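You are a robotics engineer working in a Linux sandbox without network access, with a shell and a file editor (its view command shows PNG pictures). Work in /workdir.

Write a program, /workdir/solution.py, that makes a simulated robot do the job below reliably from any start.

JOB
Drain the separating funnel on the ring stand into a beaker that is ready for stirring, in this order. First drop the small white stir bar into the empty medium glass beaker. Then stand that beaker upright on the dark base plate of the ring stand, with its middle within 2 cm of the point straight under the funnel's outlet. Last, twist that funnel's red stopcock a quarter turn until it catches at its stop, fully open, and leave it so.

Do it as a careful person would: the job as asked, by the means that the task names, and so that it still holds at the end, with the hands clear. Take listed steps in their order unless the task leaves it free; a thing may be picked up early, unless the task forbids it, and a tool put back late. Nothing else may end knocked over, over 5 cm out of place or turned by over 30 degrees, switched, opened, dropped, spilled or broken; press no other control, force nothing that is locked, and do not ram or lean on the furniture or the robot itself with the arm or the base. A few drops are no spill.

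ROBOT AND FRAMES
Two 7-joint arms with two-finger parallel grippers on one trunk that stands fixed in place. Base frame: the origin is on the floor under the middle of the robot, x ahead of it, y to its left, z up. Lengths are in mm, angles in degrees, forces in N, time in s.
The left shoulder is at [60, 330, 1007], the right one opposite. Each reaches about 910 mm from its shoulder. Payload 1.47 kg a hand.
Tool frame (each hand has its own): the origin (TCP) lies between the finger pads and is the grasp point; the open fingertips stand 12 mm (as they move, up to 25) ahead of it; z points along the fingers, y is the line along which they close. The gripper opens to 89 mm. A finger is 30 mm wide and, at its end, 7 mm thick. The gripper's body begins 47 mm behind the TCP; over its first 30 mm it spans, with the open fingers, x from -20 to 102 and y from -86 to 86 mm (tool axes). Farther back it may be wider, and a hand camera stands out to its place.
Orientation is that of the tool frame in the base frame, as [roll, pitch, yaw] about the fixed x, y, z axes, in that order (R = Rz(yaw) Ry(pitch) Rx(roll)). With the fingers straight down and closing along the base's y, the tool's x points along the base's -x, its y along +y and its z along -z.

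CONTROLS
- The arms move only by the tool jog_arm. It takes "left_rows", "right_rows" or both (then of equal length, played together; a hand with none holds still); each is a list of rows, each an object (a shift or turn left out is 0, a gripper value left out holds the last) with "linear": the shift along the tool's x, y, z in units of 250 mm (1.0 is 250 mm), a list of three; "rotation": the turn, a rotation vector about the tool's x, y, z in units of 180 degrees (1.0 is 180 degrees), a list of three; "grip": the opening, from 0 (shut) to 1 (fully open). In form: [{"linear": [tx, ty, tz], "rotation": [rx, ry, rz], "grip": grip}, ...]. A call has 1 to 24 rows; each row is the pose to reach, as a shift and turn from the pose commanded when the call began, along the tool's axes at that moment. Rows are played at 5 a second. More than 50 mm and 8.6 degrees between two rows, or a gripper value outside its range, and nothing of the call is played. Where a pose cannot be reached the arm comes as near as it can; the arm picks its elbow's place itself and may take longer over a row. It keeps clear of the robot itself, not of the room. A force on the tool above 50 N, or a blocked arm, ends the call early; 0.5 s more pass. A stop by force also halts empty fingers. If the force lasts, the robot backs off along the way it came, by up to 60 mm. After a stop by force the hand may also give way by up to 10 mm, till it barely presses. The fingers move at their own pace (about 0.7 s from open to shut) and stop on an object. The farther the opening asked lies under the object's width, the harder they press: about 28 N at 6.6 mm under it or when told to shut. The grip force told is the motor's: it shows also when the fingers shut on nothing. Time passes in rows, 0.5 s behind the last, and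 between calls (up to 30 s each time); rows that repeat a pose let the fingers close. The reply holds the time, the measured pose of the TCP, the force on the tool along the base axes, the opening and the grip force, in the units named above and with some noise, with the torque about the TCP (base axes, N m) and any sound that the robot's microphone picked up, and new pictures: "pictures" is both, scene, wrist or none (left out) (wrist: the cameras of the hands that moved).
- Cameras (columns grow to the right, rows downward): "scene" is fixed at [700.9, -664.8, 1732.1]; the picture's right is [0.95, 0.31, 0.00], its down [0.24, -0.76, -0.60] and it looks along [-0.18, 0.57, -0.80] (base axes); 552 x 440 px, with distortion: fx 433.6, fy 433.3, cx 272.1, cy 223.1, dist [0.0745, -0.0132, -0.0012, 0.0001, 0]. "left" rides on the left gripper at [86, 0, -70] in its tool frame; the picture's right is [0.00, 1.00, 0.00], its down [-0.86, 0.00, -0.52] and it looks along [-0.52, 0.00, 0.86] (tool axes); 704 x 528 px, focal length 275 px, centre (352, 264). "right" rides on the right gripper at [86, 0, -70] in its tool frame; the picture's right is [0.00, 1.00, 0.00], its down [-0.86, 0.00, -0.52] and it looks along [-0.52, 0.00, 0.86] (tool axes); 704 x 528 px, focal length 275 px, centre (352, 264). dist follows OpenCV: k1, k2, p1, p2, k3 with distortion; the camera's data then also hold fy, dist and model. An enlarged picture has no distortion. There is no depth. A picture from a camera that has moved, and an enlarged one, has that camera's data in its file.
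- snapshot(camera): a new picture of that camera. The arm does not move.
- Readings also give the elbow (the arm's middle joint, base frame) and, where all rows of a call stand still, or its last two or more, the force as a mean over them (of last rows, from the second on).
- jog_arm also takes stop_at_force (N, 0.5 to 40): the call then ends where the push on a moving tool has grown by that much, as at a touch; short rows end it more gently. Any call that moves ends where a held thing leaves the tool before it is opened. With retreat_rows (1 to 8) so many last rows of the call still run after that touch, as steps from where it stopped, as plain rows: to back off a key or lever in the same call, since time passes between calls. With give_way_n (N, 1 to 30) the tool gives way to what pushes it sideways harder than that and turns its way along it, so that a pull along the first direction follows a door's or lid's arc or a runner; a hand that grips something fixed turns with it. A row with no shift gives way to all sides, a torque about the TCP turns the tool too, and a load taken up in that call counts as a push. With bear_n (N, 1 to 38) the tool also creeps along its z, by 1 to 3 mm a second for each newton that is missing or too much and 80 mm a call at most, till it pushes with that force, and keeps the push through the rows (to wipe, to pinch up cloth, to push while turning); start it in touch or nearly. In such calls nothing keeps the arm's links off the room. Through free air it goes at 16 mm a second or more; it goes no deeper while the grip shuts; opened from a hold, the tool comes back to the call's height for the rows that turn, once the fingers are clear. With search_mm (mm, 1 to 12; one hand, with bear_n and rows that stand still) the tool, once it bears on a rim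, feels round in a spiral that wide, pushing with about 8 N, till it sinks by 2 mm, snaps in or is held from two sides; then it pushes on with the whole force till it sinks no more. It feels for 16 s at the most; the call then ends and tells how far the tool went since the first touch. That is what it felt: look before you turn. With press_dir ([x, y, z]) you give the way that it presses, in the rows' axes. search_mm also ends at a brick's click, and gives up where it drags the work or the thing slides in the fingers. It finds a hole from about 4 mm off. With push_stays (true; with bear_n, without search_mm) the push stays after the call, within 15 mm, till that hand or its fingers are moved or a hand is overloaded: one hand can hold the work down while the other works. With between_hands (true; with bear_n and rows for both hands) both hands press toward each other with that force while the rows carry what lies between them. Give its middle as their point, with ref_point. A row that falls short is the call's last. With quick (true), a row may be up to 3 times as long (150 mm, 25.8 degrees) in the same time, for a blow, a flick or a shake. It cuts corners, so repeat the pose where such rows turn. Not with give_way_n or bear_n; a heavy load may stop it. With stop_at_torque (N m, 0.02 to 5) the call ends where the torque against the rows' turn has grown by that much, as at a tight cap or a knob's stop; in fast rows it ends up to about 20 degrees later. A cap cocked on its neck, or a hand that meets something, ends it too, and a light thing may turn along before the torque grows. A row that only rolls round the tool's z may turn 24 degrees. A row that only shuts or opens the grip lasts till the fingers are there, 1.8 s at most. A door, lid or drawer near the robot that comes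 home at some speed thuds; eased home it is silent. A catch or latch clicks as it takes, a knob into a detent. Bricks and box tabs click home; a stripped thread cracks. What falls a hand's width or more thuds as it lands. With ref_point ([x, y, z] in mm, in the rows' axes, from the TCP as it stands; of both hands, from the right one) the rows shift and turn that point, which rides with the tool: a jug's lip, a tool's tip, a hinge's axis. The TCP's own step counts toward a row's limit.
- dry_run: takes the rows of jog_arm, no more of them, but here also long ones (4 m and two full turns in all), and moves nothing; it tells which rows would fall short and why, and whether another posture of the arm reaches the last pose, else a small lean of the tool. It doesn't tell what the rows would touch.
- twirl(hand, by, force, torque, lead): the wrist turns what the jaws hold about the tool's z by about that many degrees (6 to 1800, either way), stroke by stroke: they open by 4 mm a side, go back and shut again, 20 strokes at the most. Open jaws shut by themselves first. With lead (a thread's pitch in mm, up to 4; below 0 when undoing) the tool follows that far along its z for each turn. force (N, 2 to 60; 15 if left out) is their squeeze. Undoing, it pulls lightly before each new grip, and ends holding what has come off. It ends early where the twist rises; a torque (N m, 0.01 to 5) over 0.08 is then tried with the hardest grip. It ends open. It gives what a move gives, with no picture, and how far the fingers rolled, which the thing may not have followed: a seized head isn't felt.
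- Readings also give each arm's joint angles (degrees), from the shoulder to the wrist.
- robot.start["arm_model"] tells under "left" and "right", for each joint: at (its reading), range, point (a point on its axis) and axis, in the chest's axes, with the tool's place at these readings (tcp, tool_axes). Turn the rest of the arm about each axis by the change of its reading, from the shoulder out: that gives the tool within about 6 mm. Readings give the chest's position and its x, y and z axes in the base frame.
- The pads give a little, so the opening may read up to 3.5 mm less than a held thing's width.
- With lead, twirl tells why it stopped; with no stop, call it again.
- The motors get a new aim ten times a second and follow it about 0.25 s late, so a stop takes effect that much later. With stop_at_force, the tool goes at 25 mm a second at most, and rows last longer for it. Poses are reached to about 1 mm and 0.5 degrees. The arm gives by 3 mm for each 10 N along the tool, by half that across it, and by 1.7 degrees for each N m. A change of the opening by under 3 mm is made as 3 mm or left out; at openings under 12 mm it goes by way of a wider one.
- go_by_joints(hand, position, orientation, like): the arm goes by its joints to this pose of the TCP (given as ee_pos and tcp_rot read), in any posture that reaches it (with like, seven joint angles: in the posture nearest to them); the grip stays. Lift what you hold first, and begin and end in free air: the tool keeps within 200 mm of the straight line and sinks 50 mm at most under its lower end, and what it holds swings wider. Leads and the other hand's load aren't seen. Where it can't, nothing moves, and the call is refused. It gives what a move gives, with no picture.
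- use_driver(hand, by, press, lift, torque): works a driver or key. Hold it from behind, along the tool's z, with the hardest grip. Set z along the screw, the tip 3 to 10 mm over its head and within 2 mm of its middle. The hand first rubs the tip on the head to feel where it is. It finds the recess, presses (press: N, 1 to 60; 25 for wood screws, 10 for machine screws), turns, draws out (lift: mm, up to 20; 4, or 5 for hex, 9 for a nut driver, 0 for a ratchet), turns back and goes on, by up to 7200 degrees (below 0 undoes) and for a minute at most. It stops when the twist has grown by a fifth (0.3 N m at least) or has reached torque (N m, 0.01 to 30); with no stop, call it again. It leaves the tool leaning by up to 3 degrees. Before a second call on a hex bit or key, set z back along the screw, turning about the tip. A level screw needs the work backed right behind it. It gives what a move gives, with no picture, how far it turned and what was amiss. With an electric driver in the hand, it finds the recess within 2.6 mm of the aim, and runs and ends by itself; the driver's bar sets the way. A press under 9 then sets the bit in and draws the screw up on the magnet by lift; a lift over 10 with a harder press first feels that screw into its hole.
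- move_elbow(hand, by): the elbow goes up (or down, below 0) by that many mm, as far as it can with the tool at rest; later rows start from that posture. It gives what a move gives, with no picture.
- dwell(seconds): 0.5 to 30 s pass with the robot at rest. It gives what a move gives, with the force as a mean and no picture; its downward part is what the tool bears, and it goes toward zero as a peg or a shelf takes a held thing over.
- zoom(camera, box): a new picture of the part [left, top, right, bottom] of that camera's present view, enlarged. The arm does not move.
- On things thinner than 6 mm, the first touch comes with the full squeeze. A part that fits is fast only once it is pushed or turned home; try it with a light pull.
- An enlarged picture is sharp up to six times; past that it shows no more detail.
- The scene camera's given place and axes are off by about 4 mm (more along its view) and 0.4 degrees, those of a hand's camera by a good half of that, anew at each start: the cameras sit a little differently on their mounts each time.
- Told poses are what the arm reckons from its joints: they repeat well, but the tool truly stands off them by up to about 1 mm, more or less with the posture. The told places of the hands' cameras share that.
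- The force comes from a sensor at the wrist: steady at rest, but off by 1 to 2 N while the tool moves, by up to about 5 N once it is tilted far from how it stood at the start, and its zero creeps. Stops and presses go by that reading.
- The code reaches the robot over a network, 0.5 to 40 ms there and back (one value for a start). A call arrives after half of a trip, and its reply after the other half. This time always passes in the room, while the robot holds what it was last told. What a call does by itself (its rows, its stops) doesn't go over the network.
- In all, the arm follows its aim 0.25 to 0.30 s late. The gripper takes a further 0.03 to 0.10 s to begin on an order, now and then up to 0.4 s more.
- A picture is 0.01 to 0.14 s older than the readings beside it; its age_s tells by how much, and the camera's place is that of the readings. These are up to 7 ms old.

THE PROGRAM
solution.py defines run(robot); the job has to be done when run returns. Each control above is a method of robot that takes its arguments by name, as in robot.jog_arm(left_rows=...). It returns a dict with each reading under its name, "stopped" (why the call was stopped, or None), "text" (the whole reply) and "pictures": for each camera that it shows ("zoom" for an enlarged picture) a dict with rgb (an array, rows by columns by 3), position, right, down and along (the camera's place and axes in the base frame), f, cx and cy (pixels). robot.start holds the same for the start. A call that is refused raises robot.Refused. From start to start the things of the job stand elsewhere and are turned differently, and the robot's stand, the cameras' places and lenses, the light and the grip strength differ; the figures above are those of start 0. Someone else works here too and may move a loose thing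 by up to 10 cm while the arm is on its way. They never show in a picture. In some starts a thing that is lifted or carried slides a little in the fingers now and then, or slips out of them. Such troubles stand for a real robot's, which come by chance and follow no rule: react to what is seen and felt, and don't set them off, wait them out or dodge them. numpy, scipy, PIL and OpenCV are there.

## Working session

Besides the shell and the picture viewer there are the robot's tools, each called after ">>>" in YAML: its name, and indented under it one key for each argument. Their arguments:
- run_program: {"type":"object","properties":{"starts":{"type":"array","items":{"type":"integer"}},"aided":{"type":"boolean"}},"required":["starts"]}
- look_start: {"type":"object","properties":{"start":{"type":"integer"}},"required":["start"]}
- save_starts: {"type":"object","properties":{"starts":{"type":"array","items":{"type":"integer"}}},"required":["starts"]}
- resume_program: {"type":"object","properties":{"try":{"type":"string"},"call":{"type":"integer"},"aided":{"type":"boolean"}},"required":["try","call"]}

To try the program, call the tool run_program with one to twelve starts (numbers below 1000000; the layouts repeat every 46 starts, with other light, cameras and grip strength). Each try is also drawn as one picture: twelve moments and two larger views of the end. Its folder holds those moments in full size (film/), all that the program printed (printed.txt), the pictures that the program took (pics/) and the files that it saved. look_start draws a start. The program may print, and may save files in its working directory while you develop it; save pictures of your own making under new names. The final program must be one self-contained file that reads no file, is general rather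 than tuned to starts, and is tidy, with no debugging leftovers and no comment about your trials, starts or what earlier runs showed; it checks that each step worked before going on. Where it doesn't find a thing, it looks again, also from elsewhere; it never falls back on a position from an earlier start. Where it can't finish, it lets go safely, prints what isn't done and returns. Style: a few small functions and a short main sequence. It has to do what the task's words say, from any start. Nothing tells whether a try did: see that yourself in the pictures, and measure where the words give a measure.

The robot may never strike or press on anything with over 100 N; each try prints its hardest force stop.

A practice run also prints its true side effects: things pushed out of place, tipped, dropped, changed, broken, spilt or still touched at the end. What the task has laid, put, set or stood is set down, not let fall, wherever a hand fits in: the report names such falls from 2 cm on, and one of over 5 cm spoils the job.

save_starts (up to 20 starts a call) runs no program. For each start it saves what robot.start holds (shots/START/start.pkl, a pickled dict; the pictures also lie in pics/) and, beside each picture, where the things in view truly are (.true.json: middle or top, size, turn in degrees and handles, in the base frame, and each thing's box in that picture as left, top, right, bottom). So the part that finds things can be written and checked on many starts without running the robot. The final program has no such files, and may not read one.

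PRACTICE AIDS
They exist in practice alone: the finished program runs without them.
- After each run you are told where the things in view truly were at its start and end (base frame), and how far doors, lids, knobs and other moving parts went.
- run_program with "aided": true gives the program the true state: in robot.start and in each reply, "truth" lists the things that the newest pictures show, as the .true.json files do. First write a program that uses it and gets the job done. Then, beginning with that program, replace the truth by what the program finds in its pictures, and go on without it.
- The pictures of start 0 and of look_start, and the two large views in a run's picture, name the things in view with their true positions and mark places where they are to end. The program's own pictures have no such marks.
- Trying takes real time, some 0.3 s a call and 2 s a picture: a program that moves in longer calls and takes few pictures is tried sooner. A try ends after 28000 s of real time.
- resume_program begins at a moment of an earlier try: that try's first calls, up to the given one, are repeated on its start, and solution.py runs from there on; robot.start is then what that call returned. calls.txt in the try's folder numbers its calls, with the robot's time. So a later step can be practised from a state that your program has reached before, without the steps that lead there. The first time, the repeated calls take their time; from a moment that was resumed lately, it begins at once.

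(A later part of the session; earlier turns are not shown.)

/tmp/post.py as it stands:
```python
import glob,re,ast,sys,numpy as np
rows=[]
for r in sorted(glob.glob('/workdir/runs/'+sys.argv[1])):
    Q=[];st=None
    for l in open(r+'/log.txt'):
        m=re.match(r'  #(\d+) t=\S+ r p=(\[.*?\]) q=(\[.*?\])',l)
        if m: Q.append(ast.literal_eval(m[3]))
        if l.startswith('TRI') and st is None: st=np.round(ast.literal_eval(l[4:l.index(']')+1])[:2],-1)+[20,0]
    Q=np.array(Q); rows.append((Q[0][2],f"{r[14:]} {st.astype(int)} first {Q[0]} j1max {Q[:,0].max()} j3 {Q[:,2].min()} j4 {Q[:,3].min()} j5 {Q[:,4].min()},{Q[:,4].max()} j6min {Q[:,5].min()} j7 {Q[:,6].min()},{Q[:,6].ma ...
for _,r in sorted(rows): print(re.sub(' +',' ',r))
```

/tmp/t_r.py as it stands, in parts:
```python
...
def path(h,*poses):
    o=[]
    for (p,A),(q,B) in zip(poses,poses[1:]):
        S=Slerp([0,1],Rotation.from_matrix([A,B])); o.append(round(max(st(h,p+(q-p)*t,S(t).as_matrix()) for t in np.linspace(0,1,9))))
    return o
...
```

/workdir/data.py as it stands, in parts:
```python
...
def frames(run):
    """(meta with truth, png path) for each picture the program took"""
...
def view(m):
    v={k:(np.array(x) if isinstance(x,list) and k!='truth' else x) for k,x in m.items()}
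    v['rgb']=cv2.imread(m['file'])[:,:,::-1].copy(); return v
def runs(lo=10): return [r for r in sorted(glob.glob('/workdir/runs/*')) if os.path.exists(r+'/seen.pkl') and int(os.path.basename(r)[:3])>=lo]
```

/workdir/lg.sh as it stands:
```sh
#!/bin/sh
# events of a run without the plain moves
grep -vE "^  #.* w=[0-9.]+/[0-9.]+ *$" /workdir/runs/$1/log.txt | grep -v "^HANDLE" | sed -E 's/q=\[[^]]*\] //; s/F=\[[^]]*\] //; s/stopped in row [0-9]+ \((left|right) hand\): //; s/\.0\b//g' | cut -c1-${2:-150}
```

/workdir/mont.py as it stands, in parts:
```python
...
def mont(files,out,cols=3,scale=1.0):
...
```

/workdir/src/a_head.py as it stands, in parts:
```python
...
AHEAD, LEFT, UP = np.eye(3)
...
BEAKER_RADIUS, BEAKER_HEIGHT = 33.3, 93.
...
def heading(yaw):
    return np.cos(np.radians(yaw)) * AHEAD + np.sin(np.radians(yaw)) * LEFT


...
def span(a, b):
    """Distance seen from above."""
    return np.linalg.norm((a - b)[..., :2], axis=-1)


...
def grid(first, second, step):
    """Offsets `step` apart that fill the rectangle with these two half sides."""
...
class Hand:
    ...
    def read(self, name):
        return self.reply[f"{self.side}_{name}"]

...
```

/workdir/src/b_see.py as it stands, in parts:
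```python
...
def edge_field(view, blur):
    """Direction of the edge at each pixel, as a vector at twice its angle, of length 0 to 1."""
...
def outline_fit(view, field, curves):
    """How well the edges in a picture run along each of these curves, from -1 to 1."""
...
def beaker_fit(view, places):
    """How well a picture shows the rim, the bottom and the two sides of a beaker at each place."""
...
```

>>> run_program:
  starts: [68,2,3,4,5,7,8,9,10,12,14,15]
  aided: true

```text
start 68: the program ran to its end; ended at 247 s after 179 calls; force stops 0; side effects: none; picture: runs/015_start68/film.png
truly, at the start (base frame, mm): magnetic stir bar middle [661.0, 344.0, 904.0], turned -98.0 degrees; medium glass beaker middle [692.0, -277.0, 947.0], turned 51.0 degrees; ring stand base top [790.0, 20.0, 912.0], turned -90.0 degrees; ring stand stopcock middle [784.0, 20.0, 1084.0], turned to 0.0 degrees (shut 0.0, open 90.0)
truly, at the end (base frame, mm): magnetic stir bar middle [796.0, 19.0, 920.0], turned 90.0 degrees; medium glass beaker middle [790.0, 20.0, 959.0], turned 83.0 degrees; ring stand base top [790.0, 20.0, 912.0], turned -90.0 degrees; ring stand stopcock middle [784.0, 20.0, 1085.0], turned to 90.0 degrees (shut 0.0, open 90.0); separating funnel middle [790.0, 20.0, 1163.0], turned 0.0 degrees; ring stand middle [820.0, 20.0, 1150.0], turned -90.0 degrees; glass cloth middle [802.0, 348.0, 901.0], its own corners [[671.0, 465.0, 903.0], [683.0, 226.0, 901.0], [925.0, 236.0, 902.0], [913.0, 475.0, 901.0]], 100% lying open; dispenser head middle [839.0, -280.0, 1022.0], turned -90.0 degrees; dispenser piston middle [880.0, -280.0, 1166.0], slid to -0.0 (shut 0.0, open 30.0); dye bottle middle [880.0, -280.0, 992.0],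 turned -90.0 degrees
truly, parts that move: ring stand stopcock turns from 0 (shut) to 90 (open) degrees: 0 at the start, 0 to 90 on the way, 90 at the end; dispenser piston slides from 0 (shut) to 30 (open) mm: -0 at the start, -0 to -0 on the way, -0 at the end

start 2: the program ran to its end; ended at 151 s after 115 calls; force stops 0; side effects: none; picture: runs/015_start2/film.png
truly, at the start (base frame, mm): magnetic stir bar middle [584.0, 207.0, 904.0], turned 94.0 degrees; medium glass beaker middle [612.0, -214.0, 947.0], turned 145.0 degrees; ring stand base top [690.0, 20.0, 912.0], turned -90.0 degrees; ring stand stopcock middle [684.0, 20.0, 1084.0], turned to 0.0 degrees (shut 0.0, open 90.0); separating funnel middle [690.0, 20.0, 1161.0], turned 0.0 degrees
truly, at the end (base frame, mm): magnetic stir bar middle [686.0, 19.0, 920.0], turned 1.0 degrees; medium glass beaker middle [690.0, 19.0, 959.0], turned 164.0 degrees; ring stand base top [690.0, 20.0, 912.0], turned -90.0 degrees; ring stand stopcock middle [684.0, 20.0, 1085.0], turned to 90.0 degrees (shut 0.0, open 90.0); separating funnel middle [690.0, 20.0, 1163.0], turned 0.0 degrees; ring stand middle [720.0, 20.0, 1150.0], turned -90.0 degrees; glass cloth middle [702.0, 348.0, 901.0], its own corners [[571.0, 465.0, 903.0], [583.0, 226.0, 901.0], [825.0, 236.0, 902.0], [813.0, 475.0, 901.0]], 100% lying open; dispenser head middle [739.0, -280.0, 1022.0], turned -90.0 degrees; dispenser piston middle [780.0, -280.0, 1166.0], slid to -0.0 (shut 0.0, open 30.0); dye bottle middle [780.0, -280.0, 992.0], turned -90.0 degrees
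truly, parts that move: ring stand stopcock turns from 0 (shut) to 90 (open) degrees: 0 at the start, 0 to 90 on the way, 90 at the end; dispenser piston slides from 0 (shut) to 30 (open) mm: -0 at the start, -0 to -0 on the way, -0 at the end

start 3: the program ran to its end; ended at 193 s after 144 calls; force stops 0; side effects: none; picture: runs/015_start3/film.png
truly, at the start (base frame, mm): magnetic stir bar middle [718.0, 118.0, 904.0], turned -152.0 degrees; medium glass beaker middle [678.0, -382.0, 947.0], turned -137.0 degrees; ring stand base top [740.0, 20.0, 912.0], turned -90.0 degrees; ring stand stopcock middle [734.0, 20.0, 1084.0], turned to 0.0 degrees (shut 0.0, open 90.0); separating funnel middle [740.0, 20.0, 1161.0], turned 0.0 degrees
truly, at the end (base frame, mm): magnetic stir bar middle [733.0, 24.0, 920.0], turned 154.0 degrees; medium glass beaker middle [739.0, 20.0, 959.0], turned -103.0 degrees; ring stand base top [740.0, 20.0, 912.0], turned -90.0 degrees; ring stand stopcock middle [734.0, 20.0, 1085.0], turned to 90.0 degrees (shut 0.0, open 90.0); separating funnel middle [740.0, 20.0, 1163.0], turned 0.0 degrees; ring stand middle [770.0, 20.0, 1150.0], turned -90.0 degrees; glass cloth middle [752.0, 348.0, 901.0], its own corners [[621.0, 465.0, 903.0], [633.0, 226.0, 901.0], [875.0, 236.0, 902.0], [863.0, 475.0, 901.0]], 100% lying open; dispenser head middle [790.0, -280.0, 1022.0], turned -90.0 degrees; dispenser piston middle [830.0, -280.0, 1166.0], slid to -0.0 (shut 0.0, open 30.0); dye bottle middle [830.0, -280.0, 992.0], turned -90.0 degrees
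truly, parts that move: ring stand stopcock turns from 0 (shut) to 90 (open) degrees: 0 at the start, 0 to 90 on the way, 90 at the end; dispenser piston slides from 0 (shut) to 30 (open) mm: -0 at the start, -0 to -0 on the way, -0 at the end

start 4: the program ran to its end; ended at 193 s after 144 calls; force stops 0; side effects: none; picture: runs/015_start4/film.png
truly, at the start (base frame, mm): magnetic stir bar middle [809.0, 175.0, 904.0], turned 129.0 degrees; medium glass beaker middle [708.0, -120.0, 947.0], turned 117.0 degrees; ring stand base top [740.0, 70.0, 912.0], turned -90.0 degrees; ring stand stopcock middle [734.0, 70.0, 1084.0], turned to 0.0 degrees (shut 0.0, open 90.0); separating funnel middle [740.0, 70.0, 1161.0], turned 0.0 degrees
truly, at the end (base frame, mm): magnetic stir bar middle [738.0, 78.0, 920.0], turned -122.0 degrees; medium glass beaker middle [741.0, 70.0, 959.0], turned 135.0 degrees; ring stand base top [740.0, 70.0, 912.0], turned -90.0 degrees; ring stand stopcock middle [734.0, 70.0, 1085.0], turned to 90.0 degrees (shut 0.0, open 90.0); separating funnel middle [740.0, 70.0, 1163.0], turned 0.0 degrees; ring stand middle [770.0, 70.0, 1150.0], turned -90.0 degrees; glass cloth middle [752.0, 398.0, 901.0], its own corners [[621.0, 515.0, 903.0], [633.0, 276.0, 901.0], [875.0, 286.0, 902.0], [863.0, 525.0, 901.0]], 100% lying open; dispenser head middle [790.0, -230.0, 1022.0], turned -90.0 degrees; dispenser piston middle [830.0, -230.0, 1166.0], slid to -0.0 (shut 0.0, open 30.0); dye bottle middle [830.0, -230.0, 992.0], turned -90.0 degrees
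truly, parts that move: ring stand stopcock turns from 0 (shut) to 90 (open) degrees: 0 at the start, 0 to 90 on the way, 90 at the end; dispenser piston slides from 0 (shut) to 30 (open) mm: -0 at the start, -0 to -0 on the way, -0 at the end

start 5: the program ran to its end; ended at 180 s after 136 calls; force stops 0; side effects: none; picture: runs/015_start5/film.png
truly, at the start (base frame, mm): magnetic stir bar middle [622.0, 184.0, 904.0], turned -42.0 degrees; medium glass beaker middle [695.0, -131.0, 947.0], turned -167.0 degrees; ring stand base top [740.0, 70.0, 912.0], turned -90.0 degrees; ring stand stopcock middle [734.0, 70.0, 1084.0], turned to 0.0 degrees (shut 0.0, open 90.0); separating funnel middle [740.0, 70.0, 1161.0], turned 0.0 degrees
truly, at the end (base frame, mm): magnetic stir bar middle [742.0, 72.0, 920.0], turned -32.0 degrees; medium glass beaker middle [740.0, 72.0, 959.0], turned -154.0 degrees; ring stand base top [740.0, 70.0, 912.0], turned -90.0 degrees; ring stand stopcock middle [734.0, 70.0, 1085.0], turned to 90.0 degrees (shut 0.0, open 90.0); separating funnel middle [740.0, 70.0, 1163.0], turned 0.0 degrees; ring stand middle [770.0, 70.0, 1150.0], turned -90.0 degrees; glass cloth middle [752.0, 398.0, 901.0], its own corners [[621.0, 515.0, 903.0], [633.0, 276.0, 901.0], [875.0, 286.0, 902.0], [863.0, 525.0, 901.0]], 100% lying open; dispenser head middle [790.0, -230.0, 1022.0], turned -90.0 degrees; dispenser piston middle [830.0, -230.0, 1166.0], slid to -0.0 (shut 0.0, open 30.0); dye bottle middle [830.0, -230.0, 992.0], turned -90.0 degrees
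truly, parts that move: ring stand stopcock turns from 0 (shut) to 90 (open) degrees: 0 at the start, 0 to 90 on the way, 90 at the end; dispenser piston slides from 0 (shut) to 30 (open) mm: -0 at the start, -0 to -0 on the way, -0 at the end

start 7: the program ran to its end; ended at 189 s after 137 calls; force stops 0; side effects: none; picture: runs/015_start7/film.png
truly, at the start (base frame, mm): magnetic stir bar middle [616.0, 118.0, 904.0], turned -139.0 degrees; medium glass beaker middle [655.0, -242.0, 947.0], turned 107.0 degrees; ring stand base top [740.0, 20.0, 912.0], turned -90.0 degrees; ring stand stopcock middle [734.0, 20.0, 1084.0], turned to 0.0 degrees (shut 0.0, open 90.0); separating funnel middle [740.0, 20.0, 1161.0], turned 0.0 degrees
truly, at the end (base frame, mm): magnetic stir bar middle [745.0, 8.0, 920.0], turned 103.0 degrees; medium glass beaker middle [735.0, 19.0, 959.0], turned 127.0 degrees; ring stand base top [740.0, 20.0, 912.0], turned -90.0 degrees; ring stand stopcock middle [734.0, 20.0, 1085.0], turned to 90.0 degrees (shut 0.0, open 90.0); separating funnel middle [740.0, 20.0, 1163.0], turned 0.0 degrees; ring stand middle [770.0, 20.0, 1150.0], turned -90.0 degrees; glass cloth middle [752.0, 348.0, 901.0], its own corners [[621.0, 465.0, 903.0], [633.0, 226.0, 901.0], [875.0, 236.0, 902.0], [863.0, 475.0, 901.0]], 100% lying open; dispenser head middle [790.0, -280.0, 1022.0], turned -90.0 degrees; dispenser piston middle [830.0, -280.0, 1166.0], slid to -0.0 (shut 0.0, open 30.0); dye bottle middle [830.0, -280.0, 992.0], turned -90.0 degrees
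truly, parts that move: ring stand stopcock turns from 0 (shut) to 90 (open) degrees: 0 at the start, 0 to 90 on the way, 90 at the end; dispenser piston slides from 0 (shut) to 30 (open) mm: -0 at the start, -0 to -0 on the way, -0 at the end

start 8: the program ran to its end; ended at 548 s after 405 calls; force stops 0; side effects: none; picture: runs/015_start8/film.png
truly, at the start (base frame, mm): magnetic stir bar middle [651.0, 365.0, 904.0], turned -76.0 degrees; medium glass beaker middle [680.0, -184.0, 947.0], turned -126.0 degrees; ring stand base top [790.0, 20.0, 912.0], turned -90.0 degrees; ring stand stopcock middle [784.0, 20.0, 1084.0], turned to 0.0 degrees (shut 0.0, open 90.0); separating funnel middle [790.0, 20.0, 1161.0], turned 0.0 degrees
truly, at the end (base frame, mm): magnetic stir bar middle [798.0, 17.0, 920.0], turned 147.0 degrees; medium glass beaker middle [790.0, 20.0, 959.0], turned -113.0 degrees; ring stand base top [790.0, 20.0, 912.0], turned -90.0 degrees; ring stand stopcock middle [784.0, 20.0, 1085.0], turned to 90.0 degrees (shut 0.0, open 90.0); separating funnel middle [790.0, 20.0, 1163.0], turned 0.0 degrees; ring stand middle [820.0, 20.0, 1150.0], turned -90.0 degrees; glass cloth middle [802.0, 348.0, 901.0], its own corners [[671.0, 465.0, 903.0], [683.0, 226.0, 901.0], [925.0, 236.0, 902.0], [913.0, 475.0, 901.0]], 100% lying open; dispenser head middle [839.0, -280.0, 1022.0], turned -90.0 degrees; dispenser piston middle [880.0, -280.0, 1166.0], slid to -0.0 (shut 0.0, open 30.0); dye bottle middle [880.0, -280.0, 992.0], turned -90.0 degrees
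truly, parts that move: ring stand stopcock turns from 0 (shut) to 90 (open) degrees: 0 at the start, 0 to 90 on the way, 90 at the end; dispenser piston slides from 0 (shut) to 30 (open) mm: -0 at the start, -0 to -0 on the way, -0 at the end

start 9: the program ran to its end; ended at 183 s after 137 calls; force stops 0; side effects: none; picture: runs/015_start9/film.png
truly, at the start (base frame, mm): magnetic stir bar middle [618.0, 196.0, 904.0], turned -110.0 degrees; medium glass beaker middle [639.0, -293.0, 947.0], turned 52.0 degrees; ring stand base top [740.0, 20.0, 912.0], turned -90.0 degrees; ring stand stopcock middle [734.0, 20.0, 1084.0], turned to 0.0 degrees (shut 0.0, open 90.0); separating funnel middle [740.0, 20.0, 1161.0], turned 0.0 degrees
truly, at the end (base frame, mm): magnetic stir bar middle [746.0, 27.0, 920.0], turned 148.0 degrees; medium glass beaker middle [735.0, 21.0, 959.0], turned 67.0 degrees; ring stand base top [740.0, 20.0, 912.0], turned -90.0 degrees; ring stand stopcock middle [734.0, 20.0, 1085.0], turned to 90.0 degrees (shut 0.0, open 90.0); separating funnel middle [740.0, 20.0, 1163.0], turned 0.0 degrees; ring stand middle [770.0, 20.0, 1150.0], turned -90.0 degrees; glass cloth middle [752.0, 348.0, 901.0], its own corners [[621.0, 465.0, 903.0], [633.0, 226.0, 901.0], [875.0, 236.0, 902.0], [863.0, 475.0, 901.0]], 100% lying open; dispenser head middle [789.0, -280.0, 1022.0], turned -90.0 degrees; dispenser piston middle [830.0, -280.0, 1166.0], slid to -0.0 (shut 0.0, open 30.0); dye bottle middle [830.0, -280.0, 992.0], turned -90.0 degrees
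truly, parts that move: ring stand stopcock turns from 0 (shut) to 90 (open) degrees: 0 at the start, 0 to 90 on the way, 90 at the end; dispenser piston slides from 0 (shut) to 30 (open) mm: -0 at the start, -0 to -0 on the way, -0 at the end

start 10: the program ran to its end; ended at 151 s after 115 calls; force stops 0; side effects: none; picture: runs/015_start10/film.png
truly, at the start (base frame, mm): magnetic stir bar middle [668.0, 202.0, 904.0], turned -28.0 degrees; medium glass beaker middle [644.0, -116.0, 947.0], turned -170.0 degrees; ring stand base top [740.0, 20.0, 912.0], turned -90.0 degrees; ring stand stopcock middle [734.0, 20.0, 1084.0], turned to 0.0 degrees (shut 0.0, open 90.0)
truly, at the end (base frame, mm): magnetic stir bar middle [741.0, 16.0, 920.0], turned -30.0 degrees; medium glass beaker middle [737.0, 21.0, 959.0], turned -162.0 degrees; ring stand base top [740.0, 20.0, 912.0], turned -90.0 degrees; ring stand stopcock middle [734.0, 20.0, 1085.0], turned to 90.0 degrees (shut 0.0, open 90.0); separating funnel middle [740.0, 20.0, 1163.0], turned 0.0 degrees; ring stand middle [770.0, 20.0, 1150.0], turned -90.0 degrees; glass cloth middle [752.0, 348.0, 901.0], its own corners [[621.0, 465.0, 903.0], [633.0, 226.0, 901.0], [875.0, 236.0, 902.0], [863.0, 475.0, 901.0]], 100% lying open; dispenser head middle [789.0, -280.0, 1022.0], turned -90.0 degrees; dispenser piston middle [830.0, -280.0, 1166.0], slid to -0.0 (shut 0.0, open 30.0); dye bottle middle [830.0, -280.0, 992.0], turned -90.0 degrees
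truly, parts that move: ring stand stopcock turns from 0 (shut) to 90 (open) degrees: 0 at the start, 0 to 90 on the way, 90 at the end; dispenser piston slides from 0 (shut) to 30 (open) mm: -0 at the start, -0 to -0 on the way, -0 at the end

start 12: the program ran to its end; ended at 183 s after 136 calls; force stops 0; side effects: none; picture: runs/015_start12/film.png
truly, at the start (base frame, mm): magnetic stir bar middle [704.0, 207.0, 904.0], turned -41.0 degrees; medium glass beaker middle [652.0, -260.0, 947.0], turned -172.0 degrees; ring stand base top [740.0, 70.0, 912.0], turned -90.0 degrees; ring stand stopcock middle [734.0, 70.0, 1084.0], turned to 0.0 degrees (shut 0.0, open 90.0); separating funnel middle [740.0, 70.0, 1161.0], turned 0.0 degrees
truly, at the end (base frame, mm): magnetic stir bar middle [742.0, 66.0, 920.0], turned -29.0 degrees; medium glass beaker middle [741.0, 69.0, 959.0], turned -148.0 degrees; ring stand base top [740.0, 70.0, 912.0], turned -90.0 degrees; ring stand stopcock middle [734.0, 70.0, 1085.0], turned to 90.0 degrees (shut 0.0, open 90.0); separating funnel middle [740.0, 70.0, 1163.0], turned 0.0 degrees; ring stand middle [770.0, 70.0, 1150.0], turned -90.0 degrees; glass cloth middle [752.0, 398.0, 901.0], its own corners [[621.0, 515.0, 903.0], [633.0, 276.0, 901.0], [875.0, 286.0, 902.0], [863.0, 525.0, 901.0]], 100% lying open; dispenser head middle [790.0, -230.0, 1022.0], turned -90.0 degrees; dispenser piston middle [830.0, -230.0, 1166.0], slid to -0.0 (shut 0.0, open 30.0); dye bottle middle [830.0, -230.0, 992.0], turned -90.0 degrees
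truly, parts that move: ring stand stopcock turns from 0 (shut) to 90 (open) degrees: 0 at the start, 0 to 90 on the way, 90 at the end; dispenser piston slides from 0 (shut) to 30 (open) mm: -0 at the start, -0 to -0 on the way, -0 at the end

start 14: the program ran to its end; ended at 189 s after 137 calls; force stops 0; side effects: none; picture: runs/015_start14/film.png
truly, at the start (base frame, mm): magnetic stir bar middle [620.0, 118.0, 904.0], turned 54.0 degrees; medium glass beaker middle [652.0, -304.0, 947.0], turned -43.0 degrees; ring stand base top [740.0, 20.0, 912.0], turned -90.0 degrees; ring stand stopcock middle [734.0, 20.0, 1084.0], turned to 0.0 degrees (shut 0.0, open 90.0); separating funnel middle [740.0, 20.0, 1161.0], turned 0.0 degrees
truly, at the end (base frame, mm): magnetic stir bar middle [742.0, 17.0, 920.0], turned -32.0 degrees; medium glass beaker middle [732.0, 22.0, 959.0], turned -22.0 degrees; ring stand base top [740.0, 20.0, 912.0], turned -90.0 degrees; ring stand stopcock middle [734.0, 20.0, 1085.0], turned to 90.0 degrees (shut 0.0, open 90.0); separating funnel middle [740.0, 20.0, 1163.0], turned 0.0 degrees; ring stand middle [770.0, 20.0, 1150.0], turned -90.0 degrees; glass cloth middle [752.0, 348.0, 901.0], its own corners [[621.0, 465.0, 903.0], [633.0, 226.0, 901.0], [875.0, 236.0, 902.0], [863.0, 475.0, 901.0]], 100% lying open; dispenser head middle [789.0, -280.0, 1022.0], turned -90.0 degrees; dispenser piston middle [830.0, -280.0, 1166.0], slid to -0.0 (shut 0.0, open 30.0); dye bottle middle [830.0, -280.0, 992.0], turned -90.0 degrees
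truly, parts that move: ring stand stopcock turns from 0 (shut) to 90 (open) degrees: 0 at the start, 0 to 90 on the way, 90 at the end; dispenser piston slides from 0 (shut) to 30 (open) mm: -0 at the start, -0 to -0 on the way, -0 at the end

start 15: the program ran to its end; ended at 205 s after 162 calls; force stops 0; side effects: none; picture: runs/015_start15/film.png
truly, at the start (base frame, mm): magnetic stir bar middle [566.0, 69.0, 904.0], turned 159.0 degrees; medium glass beaker middle [707.0, -155.0, 947.0], turned -91.0 degrees; ring stand base top [690.0, 20.0, 912.0], turned -90.0 degrees; ring stand stopcock middle [684.0, 20.0, 1084.0], turned to 0.0 degrees (shut 0.0, open 90.0); separating funnel middle [690.0, 20.0, 1161.0], turned 0.0 degrees; dispenser piston middle [780.0, -280.0, 1166.0], slid to -0.0 (shut 0.0, open 30.0)
truly, at the end (base frame, mm): magnetic stir bar middle [687.0, 34.0, 920.0], turned 151.0 degrees; medium glass beaker middle [690.0, 22.0, 959.0], turned -75.0 degrees; ring stand base top [690.0, 20.0, 912.0], turned -90.0 degrees; ring stand stopcock middle [684.0, 20.0, 1085.0], turned to 90.0 degrees (shut 0.0, open 90.0); separating funnel middle [690.0, 20.0, 1163.0], turned 0.0 degrees; ring stand middle [720.0, 20.0, 1150.0], turned -90.0 degrees; glass cloth middle [702.0, 348.0, 901.0], its own corners [[571.0, 465.0, 903.0], [583.0, 226.0, 901.0], [825.0, 236.0, 902.0], [813.0, 475.0, 901.0]], 100% lying open; dispenser head middle [739.0, -280.0, 1022.0], turned -90.0 degrees; dispenser piston middle [780.0, -280.0, 1166.0], slid to -0.0 (shut 0.0, open 30.0); dye bottle middle [780.0, -280.0, 992.0], turned -90.0 degrees
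truly, parts that move: ring stand stopcock turns from 0 (shut) to 90 (open) degrees: 0 at the start, 0 to 90 on the way, 90 at the end; dispenser piston slides from 0 (shut) to 30 (open) mm: -0 at the start, -0 to -0 on the way, -0 at the end
```

```bash
cd /workdir && ./lg.sh 015_start8 170; echo; ./lg.sh 015_start68 170; python3 /tmp/post.py '015*'
```

```text
TRI [769.3, 19.2, 1082.9] err [-0.7, -0.8, -1.1] mount [-1.5, 1.6, 0.7] [-0.08 -0.07 -0.01]
BEAKER right [679.3, -183.3, 900] err [-0.7, 0.7] [0.62, 0.74] true [680, -184, 947] 0
BAR ([655.8, 365.7, 900], 102) err ([4.8, 0.7], -2) [0.94] true [651, 365, 904]
MEET [-110, -202, 0] 30 True
PLAN [-134, 346, 0] 102 yaw 2 tilt 15 open 48 False
BAR ([654.3, 366.2, 900], 102) err ([3.3, 1.2], -2) [0.91] true [651, 365, 904]
PLAN [-135, 347, 0] 102 yaw 2 tilt 15 open 48 False
  #44 t=53.3 l p=[654.7, 365.9, 926.7] w=47.6/0 TOUCH 
TAKE_BAR False
  #51 t=67.2 l p=[681.4, 159.1, 928] w=30.8/27.8 TOUCH 
BEAKER right [678.3, -183.3, 900] err [-1.7, 0.7] [0.59, 0.75] true [680, -184, 947] 0
BAR ([681.3, 161.2, 900], 93) err ([4.3, 1.2], 1) [0.84] true [677, 160, 904]
MEET [-111, -202, 0] 30 True
PLAN [-108, 142, 0] 93 yaw -87 tilt 0 open 26 True
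BAR ([679.3, 157.7, 900], 90) err ([2.3, -2.3], -2) [0.91] true [677, 160, 904]
PLAN [-110, 138, 0] 90 yaw -90 tilt 0 open 26 True
  #79 t=105.5 l p=[678.8, 158.1, 925.3] w=25.6/0 TOUCH 
TAKE_BAR True
BEAKER left None err None [0.28, 0.25, 0.16, 0.25, 0.16, 0.17, 0.14] true [680, -184, 947] 0
DROP_BAR False
  #102 t=135.8 l p=[682.1, 158.8, 932.5] w=8/27.7 TOUCH 
BEAKER right [678.3, -184.3, 900] err [-1.7, -0.3] [0.59, 0.75] true [680, -184, 947] 0
BAR ([690.8, 150.7, 900], 120) err ([3.8, 0.7], 0) [0.86] true [687, 150, 904]
MEET [-111, -204, 0] 30 True
PLAN [-98, 132, 0] 120 yaw -60 tilt 0 open 26 True
BAR ([689.8, 148.2, 900], 120) err ([2.8, -1.8], 0) [0.86] true [687, 150, 904]
PLAN [-100, 129, 0] 120 yaw -60 tilt 0 open 26 True
  #130 t=174.6 l p=[689.4, 147.9, 925.1] w=26/0.4 TOUCH 
TAKE_BAR True
BEAKER left None err None [0.24, 0.29, 0.18, 0.2, 0.15, 0.17, 0.14] true [680, -184, 947] 0
DROP_BAR False
  #153 t=204.1 l p=[681.4, 158.5, 932.9] w=8/27.8 TOUCH 
BEAKER right [679.3, -183.3, 900] err [-0.7, 0.7] [0.64, 0.75] true [680, -184, 947] 0
BAR ([689.3, 152.2, 900], 120) err ([4.3, 1.2], 0) [0.86] true [685, 151, 904]
MEET [-110, -202, 0] 30 True
PLAN [-100, 133, 0] 120 yaw -60 tilt 0 open 26 True
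BAR ([688.8, 149.7, 900], 120) err ([3.8, -1.3], 0) [0.87] true [685, 151, 904]
PLAN [-100, 130, 0] 120 yaw -60 tilt 0 open 26 True
  #181 t=243.9 l p=[688.7, 149.7, 925.3] w=26/0.2 TOUCH 
TAKE_BAR True
BEAKER left None err None [0.24, 0.27, 0.24, 0.18, 0.16, 0.16, 0.14] true [680, -184, 947] 0
DROP_BAR False
  #204 t=273.2 l p=[681.9, 159.9, 932.7] w=8/28.1 TOUCH 
BEAKER right [679.3, -183.3, 900] err [-0.7, 0.7] [0.63, 0.75] true [680, -184, 947] 0
BAR ([689.8, 153.2, 900], 120) err ([3.8, 1.2], 0) [0.86] true [686, 152, 904]
MEET [-110, -202, 0] 30 True
PLAN [-100, 134, 0] 120 yaw -60 tilt 0 open 26 True
BAR ([689.3, 150.7, 900], 120) err ([3.3, -1.3], 0) [0.87] true [686, 152, 904]
PLAN [-100, 132, 0] 120 yaw -60 tilt 0 open 26 True
  #232 t=313.2 l p=[689.9, 150.3, 925.2] w=26/0.2 TOUCH 
TAKE_BAR True
BEAKER left None err None [0.25, 0.28, 0.25, 0.16, 0.14, 0.16, 0.15] true [680, -184, 947] 0
DROP_BAR False
  #255 t=342.2 l p=[680.9, 158.9, 934.8] w=8/27.6 TOUCH 
BEAKER right [678.3, -183.3, 900] err [-1.7, 0.7] [0.62, 0.75] true [680, -184, 947] 0
BAR ([688.8, 152.7, 900], 120) err ([3.8, 0.7], 0) [0.85] true [685, 152, 904]
MEET [-111, -202, 0] 30 True
PLAN [-100, 134, 0] 120 yaw -60 tilt 0 open 26 True
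BAR ([687.8, 149.7, 900], 120) err ([2.8, -2.3], 0) [0.9] true [685, 152, 904]
PLAN [-102, 130, 0] 120 yaw -60 tilt 0 open 26 True
  #283 t=381.7 l p=[687.8, 149.7, 925.2] w=26/0 TOUCH 
TAKE_BAR True
BEAKER left None err None [0.27, 0.29, 0.18, 0.21, 0.14, 0.16, 0.13] true [680, -184, 947] 0
DROP_BAR False
  #306 t=411 l p=[682.4, 159.4, 932.5] w=8/28.2 TOUCH 
BEAKER right [679.3, -183.3, 900] err [-0.7, 0.7] [0.63, 0.74] true [680, -184, 947] 0
BAR ([690.3, 152.7, 900], 120) err ([4.3, 0.7], 0) [0.86] true [686, 152, 904]
MEET [-110, -202, 0] 30 True
PLAN [-99, 134, 0] 120 yaw -60 tilt 0 open 26 True
BAR ([689.3, 150.7, 900], 120) err ([3.3, -1.3], 0) [0.87] true [686, 152, 904]
PLAN [-100, 132, 0] 120 yaw -60 tilt 0 open 26 True
  #334 t=447.9 l p=[689.2, 150.1, 925.4] w=26/0.2 TOUCH 
TAKE_BAR True
BEAKER left [683.3, -183.3, 900] err [3.3, 0.7] [0.35, 0.37] true [680, -184, 947] 0
SPOT True 0.76 [687, -189, 908]
DROP_BAR True
BEAKER right [678.8, -184.3, 900] err [-1.2, -0.3] [0.54, 0.72] true [680, -184, 947] 0
BEAKER right [678.8, -184.3, 900] err [-1.2, -0.3] [0.56, 0.61] true [680, -184, 947] 0
  #371 t=510.5 r p=[782.5, 19, 982.6] w=68/27.5 TOUCH 
BEAKER right [786.8, 19.5, 912] err [-3.2, -0.5] [0.62, 0.73] true [790, 20, 959] 0
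TRI [769.5, 19, 1082.8] err [-0.5, -1, -1.2] mount [-1.7, 1.5, 0.7] [-0.08 -0.08 -0.01]
BEAKER right [787.8, 19.5, 912] err [-2.2, -0.5] [0.63, 0.7] true [790, 20, 959] 0
  #400 t=542.1 r p=[746.5, 19.3, 1082.8] w=6/26.7 the torque grew by the amount asked 
TWIST_HANDLE True

TRI [770.3, 21.3, 1083.7] err [0.3, 1.3, -0.3] mount [0, -0.7, -0.2] [0.04 0.   0.  ]
BEAKER right [692.8, -276.2, 900] err [0.8, 0.8] [0.57, 0.68] true [692, -277, 947] 0
BAR ([660.8, 342.8, 900], 81) err ([-0.2, -1.2], -1) [0.9] true [661, 344, 904]
MEET [-108, -130, 0] 21 False
BEAKER right [692.8, -276.2, 900] err [0.8, 0.8] [0.6, 0.77] true [692, -277, 947] 0
BEAKER right [695.3, -371.2, 900] err [3.3, -1.2] [0.65, 0.72] true [692, -370, 947] 0
BEAKER right [692.8, -371.2, 900] err [0.8, -1.2] [0.64, 0.77] true [692, -370, 947] 0
BEAKER right [692.8, -370.2, 900] err [0.8, -0.2] [0.68, 0.71] true [692, -370, 947] 0
  #54 t=72.8 r p=[675.2, -109.3, 972] w=66.3/19.6 TOUCH 
BEAKER right [682, -108.7, 900] err [-0, 1.3] [0.61, 0.67] true [682, -110, 947] 0
PLAN [-130, 322, 0] 81 yaw -9 tilt 15 open 48 False
BAR ([660.8, 344.3, 900], 81) err ([-0.2, 0.3], -1) [0.83] true [661, 344, 904]
PLAN [-130, 323, 0] 81 yaw -9 tilt 15 open 48 False
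  #73 t=98.5 l p=[660.2, 344.9, 925.5] w=47.6/0.2 TOUCH 
TAKE_BAR False
  #80 t=111.5 l p=[682.3, 160.7, 927.1] w=29.9/19.9 TOUCH 
BEAKER right [681.8, -108.7, 900] err [-0.2, 1.3] [0.6, 0.69] true [682, -110, 947] 0
BAR ([681.8, 162.8, 900], 81) err ([-1.2, 0.8], 0) [0.84] true [683, 162, 904]
MEET [-108, -130, 0] 21 True
PLAN [-108, 142, 0] 81 yaw -99 tilt 0 open 26 True
BAR ([683.8, 160.3, 900], 81) err ([0.8, -1.7], 0) [0.91] true [683, 162, 904]
PLAN [-106, 139, 0] 81 yaw -99 tilt 0 open 26 True
TAKE_BAR True
BEAKER left [682.8, -109.7, 900] err [0.8, 0.3] [0.56, 0.6] true [682, -110, 947] 0
SPOT True 0.78 [688, -111, 908]
DROP_BAR True
BEAKER right [683.3, -108.7, 900] err [1.3, 1.3] [0.59, 0.66] true [682, -110, 947] 0
BEAKER right [682.3, -108.7, 900] err [0.3, 1.3] [0.59, 0.64] true [682, -110, 947] 0
  #145 t=209.5 r p=[783.1, 20.2, 983.1] w=66.3/19.7 TOUCH 
BEAKER right [789.2, 21.6, 912] err [-0.8, 1.6] [0.63, 0.72] true [790, 20, 959] 0
TRI [770.6, 21.7, 1084] err [0.6, 1.7, -0] mount [0.3, -0.8, -0.3] [0.04 0.02 0.  ]
BEAKER right [790.2, 21.6, 912] err [0.2, 1.6] [0.7, 0.77] true [790, 20, 959] 0
  #174 t=241.2 r p=[747, 21.4, 1086.3] w=6/19.6 the torque grew by the amount asked 
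TWIST_HANDLE True
015_start9 [740 20] first [ 69 -32 -14 106 -39 88 -118] j1max 92 j3 -85 j4 90 j5 -125,3 j6min 6 j7 -158,138
015_start7 [740 20] first [ 68 -31 -13 106 -38 88 -119] j1max 84 j3 -74 j4 90 j5 -124,-1 j6min 7 j7 -154,138
015_start3 [740 20] first [ 65 -31 -12 107 -37 87 -120] j1max 84 j3 -76 j4 88 j5 -123,0 j6min 0 j7 -156,138
015_start5 [740 70] first [ 65 -31 -12 106 -37 87 -120] j1max 105 j3 -78 j4 80 j5 -116,7 j6min -6 j7 -155,135
015_start15 [690 20] first [ 60 -31 -9 107 -35 85 -121] j1max 76 j3 -52 j4 89 j5 -122,-18 j6min 1 j7 -151,138
015_start12 [740 70] first [ 59 -30 -8 107 -35 85 -122] j1max 89 j3 -71 j4 80 j5 -117,4 j6min 3 j7 -153,135
015_start4 [740 70] first [ 51 -30 -4 108 -31 83 -124] j1max 77 j3 -55 j4 80 j5 -118,0 j6min 8 j7 -151,134
015_start14 [740 20] first [ 47 -30 -2 108 -29 82 -126] j1max 67 j3 -51 j4 90 j5 -126,-4 j6min 10 j7 -152,137
015_start10 [740 20] first [ 41 -30 2 108 -26 81 -128] j1max 64 j3 -48 j4 89 j5 -127,-4 j6min 12 j7 -153,142
015_start8 [790 20] first [ 40 -30 3 108 -26 81 -128] j1max 79 j3 -65 j4 77 j5 -126,15 j6min 7 j7 -166,137
015_start68 [790 20] first [ 38 -30 4 108 -25 80 -129] j1max 61 j3 -49 j4 76 j5 -127,9 j6min 8 j7 -162,136
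015_start2 [690 20] first [ 36 -30 5 108 -24 80 -130] j1max 61 j3 -42 j4 97 j5 -124,-14 j6min 10 j7 -144,137
```

```bash
cd /workdir && cat data.py | head -60; cat mont.py; ls runs/015_start8/pics | sed -n 1,40p
```

```text
import pickle,glob,os,cv2,numpy as np,json
def frames(run):
    """(meta with truth, png path) for each picture the program took"""
    seen=pickle.load(open(f'{run}/seen.pkl','rb'))
    files=sorted((f for f in glob.glob(f'{run}/pics/*.png') if not os.path.basename(f).startswith('000_')),key=lambda f:int(os.path.basename(f).split('_')[0]))
    out=[];T={}
    k=0
    for m in seen:
        for t in m['truth'] or []: T[t['name']]=t
        if k>=len(files): break
        m=dict(m,T=dict(T),file=files[k]); k+=1
        if 'position' in m: out.append(m)
    return out
def view(m):
    v={k:(np.array(x) if isinstance(x,list) and k!='truth' else x) for k,x in m.items()}
    v['rgb']=cv2.imread(m['file'])[:,:,::-1].copy(); return v
def runs(lo=10): return [r for r in sorted(glob.glob('/workdir/runs/*')) if os.path.exists(r+'/seen.pkl') and int(os.path.basename(r)[:3])>=lo]
import sys,cv2,numpy as np
def mont(files,out,cols=3,scale=1.0):
    ims=[cv2.imread(f) if isinstance(f,str) else f for f in files]
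    h=max(i.shape[0] for i in ims); w=max(i.shape[1] for i in ims)
    o=[]
    for f,i in zip(files,ims):
        c=np.zeros((h,w,3),np.uint8); c[:i.shape[0],:i.shape[1]]=i
        if isinstance(f,str): cv2.putText(c,'/'.join(f.split('/')[-3::2]),(3,14),0,0.5,(0,255,255),1)
        o.append(c)
    while len(o)%cols: o.append(np.zeros((h,w,3),np.uint8))
    m=np.vstack([np.hstack(o[k:k+cols]) for k in range(0,len(o),cols)])
    if scale!=1: m=cv2.resize(m,None,fx=scale,fy=scale,interpolation=cv2.INTER_AREA)
    cv2.imwrite(out,m)
if __name__=='__main__':
    mont(sys.argv[4:],sys.argv[1],int(sys.argv[2]),float(sys.argv[3]))
000_left.json
000_left.png
000_right.json
000_right.png
000_scene.json
000_scene.png
005_right.json
005_right.png
006_zoom.json
006_zoom.png
007_zoom.json
007_zoom.png
010_right.json
010_right.png
011_zoom.json
011_zoom.png
015_right.json
015_right.png
016_zoom.json
016_zoom.png
020_right.json
020_right.png
021_zoom.json
021_zoom.png
028_right.json
028_right.png
029_zoom.json
029_zoom.png
036_left.json
036_left.png
037_zoom.json
037_zoom.png
047_left.json
047_left.png
048_zoom.json
048_zoom.png
071_right.json
071_right.png
072_zoom.json
072_zoom.png
```

```bash
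cd /workdir && cat > /tmp/v8.py <<'E'
import sys; sys.path.insert(0,'/workdir')
from data import *; from mont import mont
exec(open('/workdir/src/a_head.py').read()+open('/workdir/src/b_see.py').read())
F=[m for m in frames('/workdir/runs/015_start8') if m['tag']=='spot_beaker' and m['position'][1]>-1000]
ims=[]
for i,m in enumerate(F):
    if m['file'].endswith('left.png'):
        for mm in F[i:i+2]:
            v=view(mm); im=cv2.imread(mm['file']); b=np.array(mm['T']['medium glass beaker']['centre'])*[1,1,0]+[0,0,900]
            ims.append(im.copy())
        print(m['file'],m['position'],m['along'])
mont([ims[0],ims[1],ims[-2],ims[-1]],'/tmp/m.png',2,1)
E
python3 /tmp/v8.py
```

```text
/workdir/runs/015_start8/pics/111_left.png [ 700.2 -200.4 1138.4] [-0.0105  0.0108 -0.9999]
/workdir/runs/015_start8/pics/169_left.png [ 699.3 -202.1 1137.6] [-0.0139  0.0118 -0.9998]
/workdir/runs/015_start8/pics/226_left.png [ 700.2 -200.6 1137.8] [-0.0117  0.0134 -0.9998]
/workdir/runs/015_start8/pics/281_left.png [ 700.1 -200.8 1137.2] [-0.0153  0.013  -0.9998]
/workdir/runs/015_start8/pics/335_left.png [ 699.4 -199.7 1137.6] [-0.0139  0.0129 -0.9998]
/workdir/runs/015_start8/pics/389_left.png [ 700.7 -199.7 1137.4] [-0.0093  0.0084 -0.9999]
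```

View /tmp/m.png

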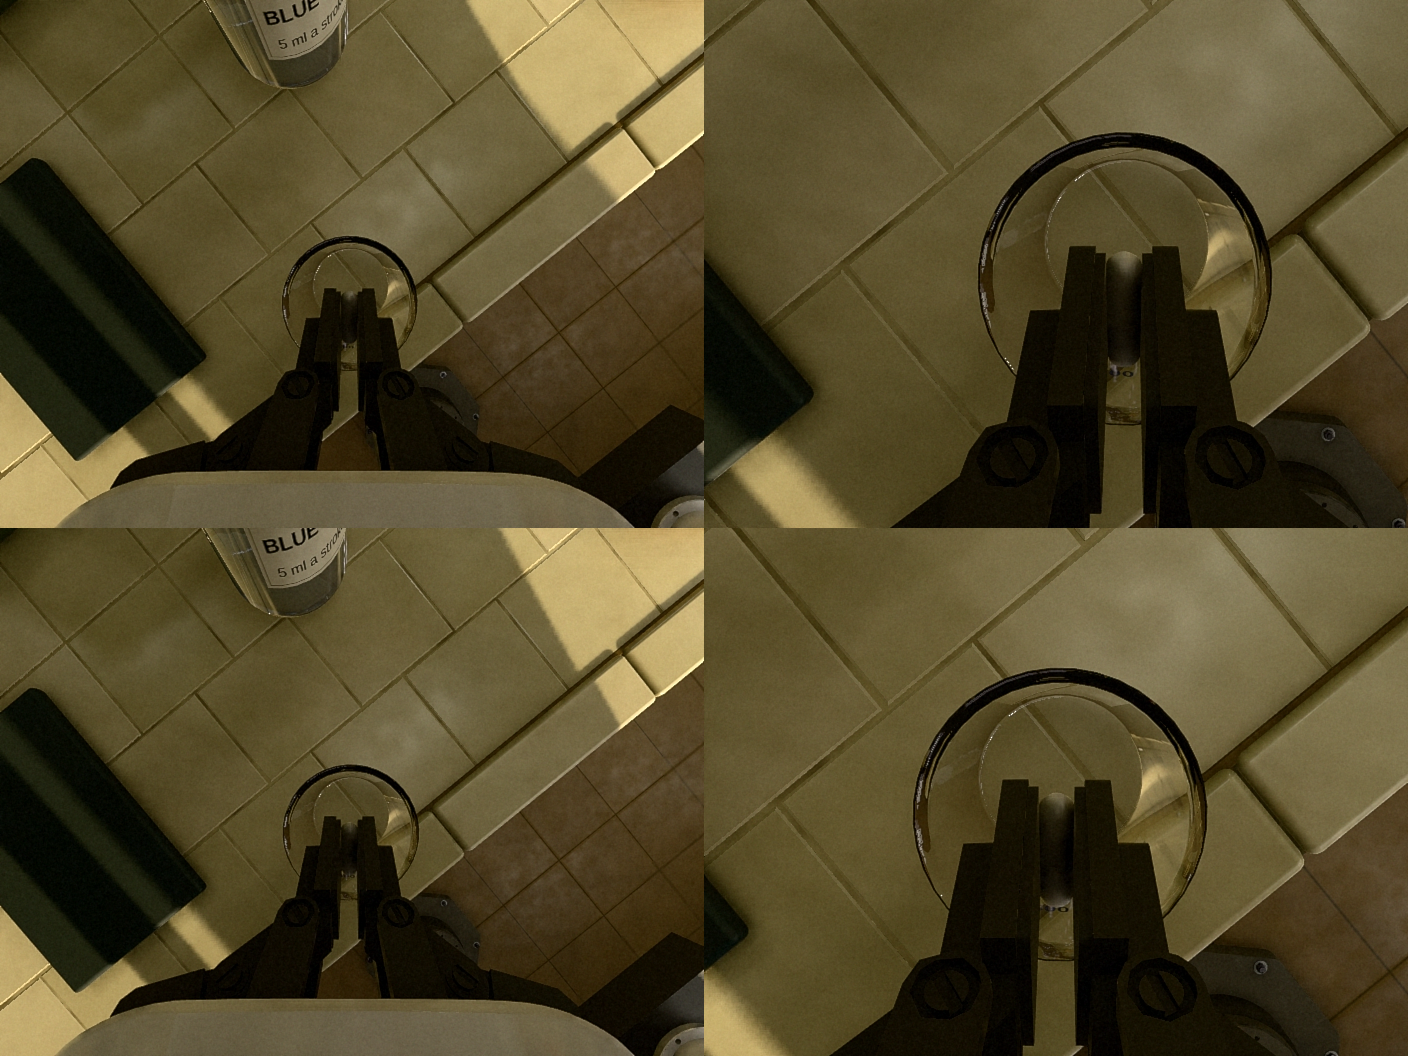

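```bash
cd /workdir && cat > /tmp/t_top.py <<'E'
import sys; sys.path.insert(0,'/workdir')
from data import *
exec(open('/workdir/src/a_head.py').read()+open('/workdir/src/b_see.py').read())
def parts(view, places):
    feet = places.reshape(-1, 1, 3)
    field = edge_field(view, max(.6 * view["f"] / np.linalg.norm(feet.mean(axis=0) - view["position"]), 1))
    circle = np.array([heading(angle) for angle in range(0, 361, 6)])
    rim = outline_fit(view, field, feet + (BEAKER_RADIUS + 2.3) * circle + BEAKER_HEIGHT * UP)
    bottom = outline_fit(view, field, feet + BEAKER_RADIUS * circle + UP)
    d0=span(view["position"], feet)[:,0]
    distance = np.maximum(span(view["position"], feet), BEAKER_RADIUS)[..., None]
    toward, cosine = (view["position"] - feet) * [1, 1, 0] / distance, BEAKER_RADIUS / distance
    axis = feet + BEAKER_RADIUS * cosine * toward + np.outer(np.linspace(5, BEAKER_HEIGHT - 5, 15), UP)
    aside = BEAKER_RADIUS * np.sqrt(1 - cosine ** 2) * np.cross(UP, toward)
    sides = (outline_fit(view, field, axis + aside) + outline_fit(view, field, axis - aside)) / 2
    return rim,bottom,sides,d0
out=[]
for r in runs(12):
    F=[m for m in frames(r) if m['tag']=='spot_beaker']
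    for i,m in enumerate(F[:-1]):
        if m['file'].endswith('zoom.png') or 'medium glass beaker' not in m['T']: continue
        b=np.array(m['T']['medium glass beaker']['centre'])-[0,0,47]; d=span(np.array(m['position']),b)
        if d<75 and F[i+1]['file'].endswith('zoom.png'):
            v=view(F[i+1]); P=b+grid(7*AHEAD,7*LEFT,1); rim,bot,sid,d0=parts(v,P); k=(rim+bot).argmax()
            out.append((d,f"{r[14:]} {m['file'][-9:-4]} d={d:.0f} rim {rim[k]:.2f} bot {bot[k]:.2f} sides {sid[k]:.2f} old {beaker_fit(v,P).max():.2f} err {(P.reshape(-1,3)[k]-b)[:2]}"))
for _,l in sorted(out): print(l)
E
python3 /tmp/t_top.py
```

```text
015_start8 _left d=25 rim 0.73 bot 0.51 sides -0.17 old 0.19 err [3. 0.]
015_start8 _left d=26 rim 0.68 bot 0.53 sides 0.14 old 0.37 err [3. 0.]
015_start8 _left d=26 rim 0.72 bot 0.52 sides 0.09 old 0.32 err [3. 0.]
015_start8 _left d=26 rim 0.69 bot 0.51 sides -0.22 old 0.19 err [4. 0.]
015_start8 _left d=26 rim 0.71 bot 0.54 sides 0.13 old 0.37 err [3. 0.]
015_start8 _left d=26 rim 0.71 bot 0.51 sides 0.19 old 0.41 err [ 3. -1.]
014_start54 _left d=28 rim 0.74 bot 0.49 sides -0.48 old 0.40 err [0. 1.]
012_start37 _left d=30 rim 0.67 bot 0.51 sides 0.97 old 0.69 err [-3.  2.]
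014_start82 _left d=34 rim 0.72 bot 0.49 sides 0.92 old 0.68 err [0. 2.]
014_start85 _left d=36 rim 0.67 bot 0.59 sides -0.83 old 0.71 err [3. 0.]
013_start31 _left d=36 rim 0.68 bot 0.47 sides 0.92 old 0.66 err [0. 0.]
015_start2 _left d=39 rim 0.66 bot 0.51 sides 0.93 old 0.68 err [-2.  2.]
012_start1 _left d=40 rim 0.66 bot 0.51 sides 0.75 old 0.64 err [0. 0.]
014_start48 _left d=41 rim 0.75 bot 0.46 sides 0.87 old 0.67 err [1. 3.]
013_start11 _left d=44 rim 0.61 bot 0.37 sides 0.83 old 0.57 err [ 1. -1.]
013_start40 _left d=45 rim 0.67 bot 0.53 sides 0.81 old 0.66 err [-1. -1.]
015_start68 _left d=45 rim 0.61 bot 0.41 sides 0.83 old 0.59 err [0. 1.]
013_start34 _left d=45 rim 0.61 bot 0.48 sides 0.74 old 0.61 err [-1.  2.]
014_start34 _left d=46 rim 0.60 bot 0.48 sides 0.77 old 0.61 err [0. 2.]
014_start68 _left d=46 rim 0.60 bot 0.40 sides 0.79 old 0.58 err [0. 1.]
013_start6 _left d=50 rim 0.58 bot 0.53 sides 0.87 old 0.64 err [ 1. -2.]
014_start63 _left d=51 rim 0.60 bot 0.71 sides 0.90 old 0.73 err [1. 3.]
015_start10 _left d=53 rim 0.51 bot 0.40 sides 0.87 old 0.56 err [-1. -3.]
014_start75 _left d=56 rim 0.63 bot 0.62 sides 0.77 old 0.67 err [ 1. -1.]
014_start87 _left d=57 rim 0.63 bot 0.59 sides 0.87 old 0.68 err [ 2. -2.]
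014_start73 _left d=58 rim 0.61 bot 0.58 sides 0.87 old 0.67 err [1. 1.]
015_start3 _left d=59 rim 0.62 bot 0.48 sides 0.86 old 0.64 err [-3. -2.]
013_start28 _left d=60 rim 0.59 bot 0.58 sides 0.85 old 0.66 err [ 0. -1.]
015_start14 _left d=61 rim 0.47 bot 0.59 sides 0.79 old 0.60 err [0. 0.]
015_start9 _left d=61 rim 0.59 bot 0.60 sides 0.87 old 0.67 err [1. 1.]
015_start7 _left d=62 rim 0.54 bot 0.68 sides 0.88 old 0.68 err [0. 0.]
013_start44 _left d=66 rim 0.49 bot 0.55 sides 0.90 old 0.62 err [3. 1.]
012_start44 _left d=67 rim 0.43 bot 0.53 sides 0.91 old 0.59 err [3. 2.]
015_start4 _left d=68 rim 0.57 bot 0.64 sides 0.91 old 0.69 err [ 0. -3.]
012_start13 _left d=68 rim 0.58 bot 0.56 sides 0.90 old 0.66 err [-1.  0.]
015_start5 _left d=69 rim 0.32 bot 0.54 sides 0.79 old 0.54 err [3. 1.]
014_start50 _left d=69 rim 0.65 bot 0.34 sides 0.51 old 0.48 err [-3.  1.]
015_start12 _left d=69 rim 0.56 bot 0.57 sides 0.81 old 0.64 err [-1. -2.]
013_start45 _left d=70 rim 0.60 bot 0.60 sides 0.88 old 0.68 err [3. 0.]
012_start26 _left d=71 rim 0.56 bot 0.58 sides 0.83 old 0.65 err [ 6. -1.]
014_start90 _left d=71 rim 0.49 bot 0.54 sides 0.93 old 0.63 err [2. 1.]
015_start15 _left d=73 rim 0.62 bot 0.51 sides 0.91 old 0.66 err [0. 2.]
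```

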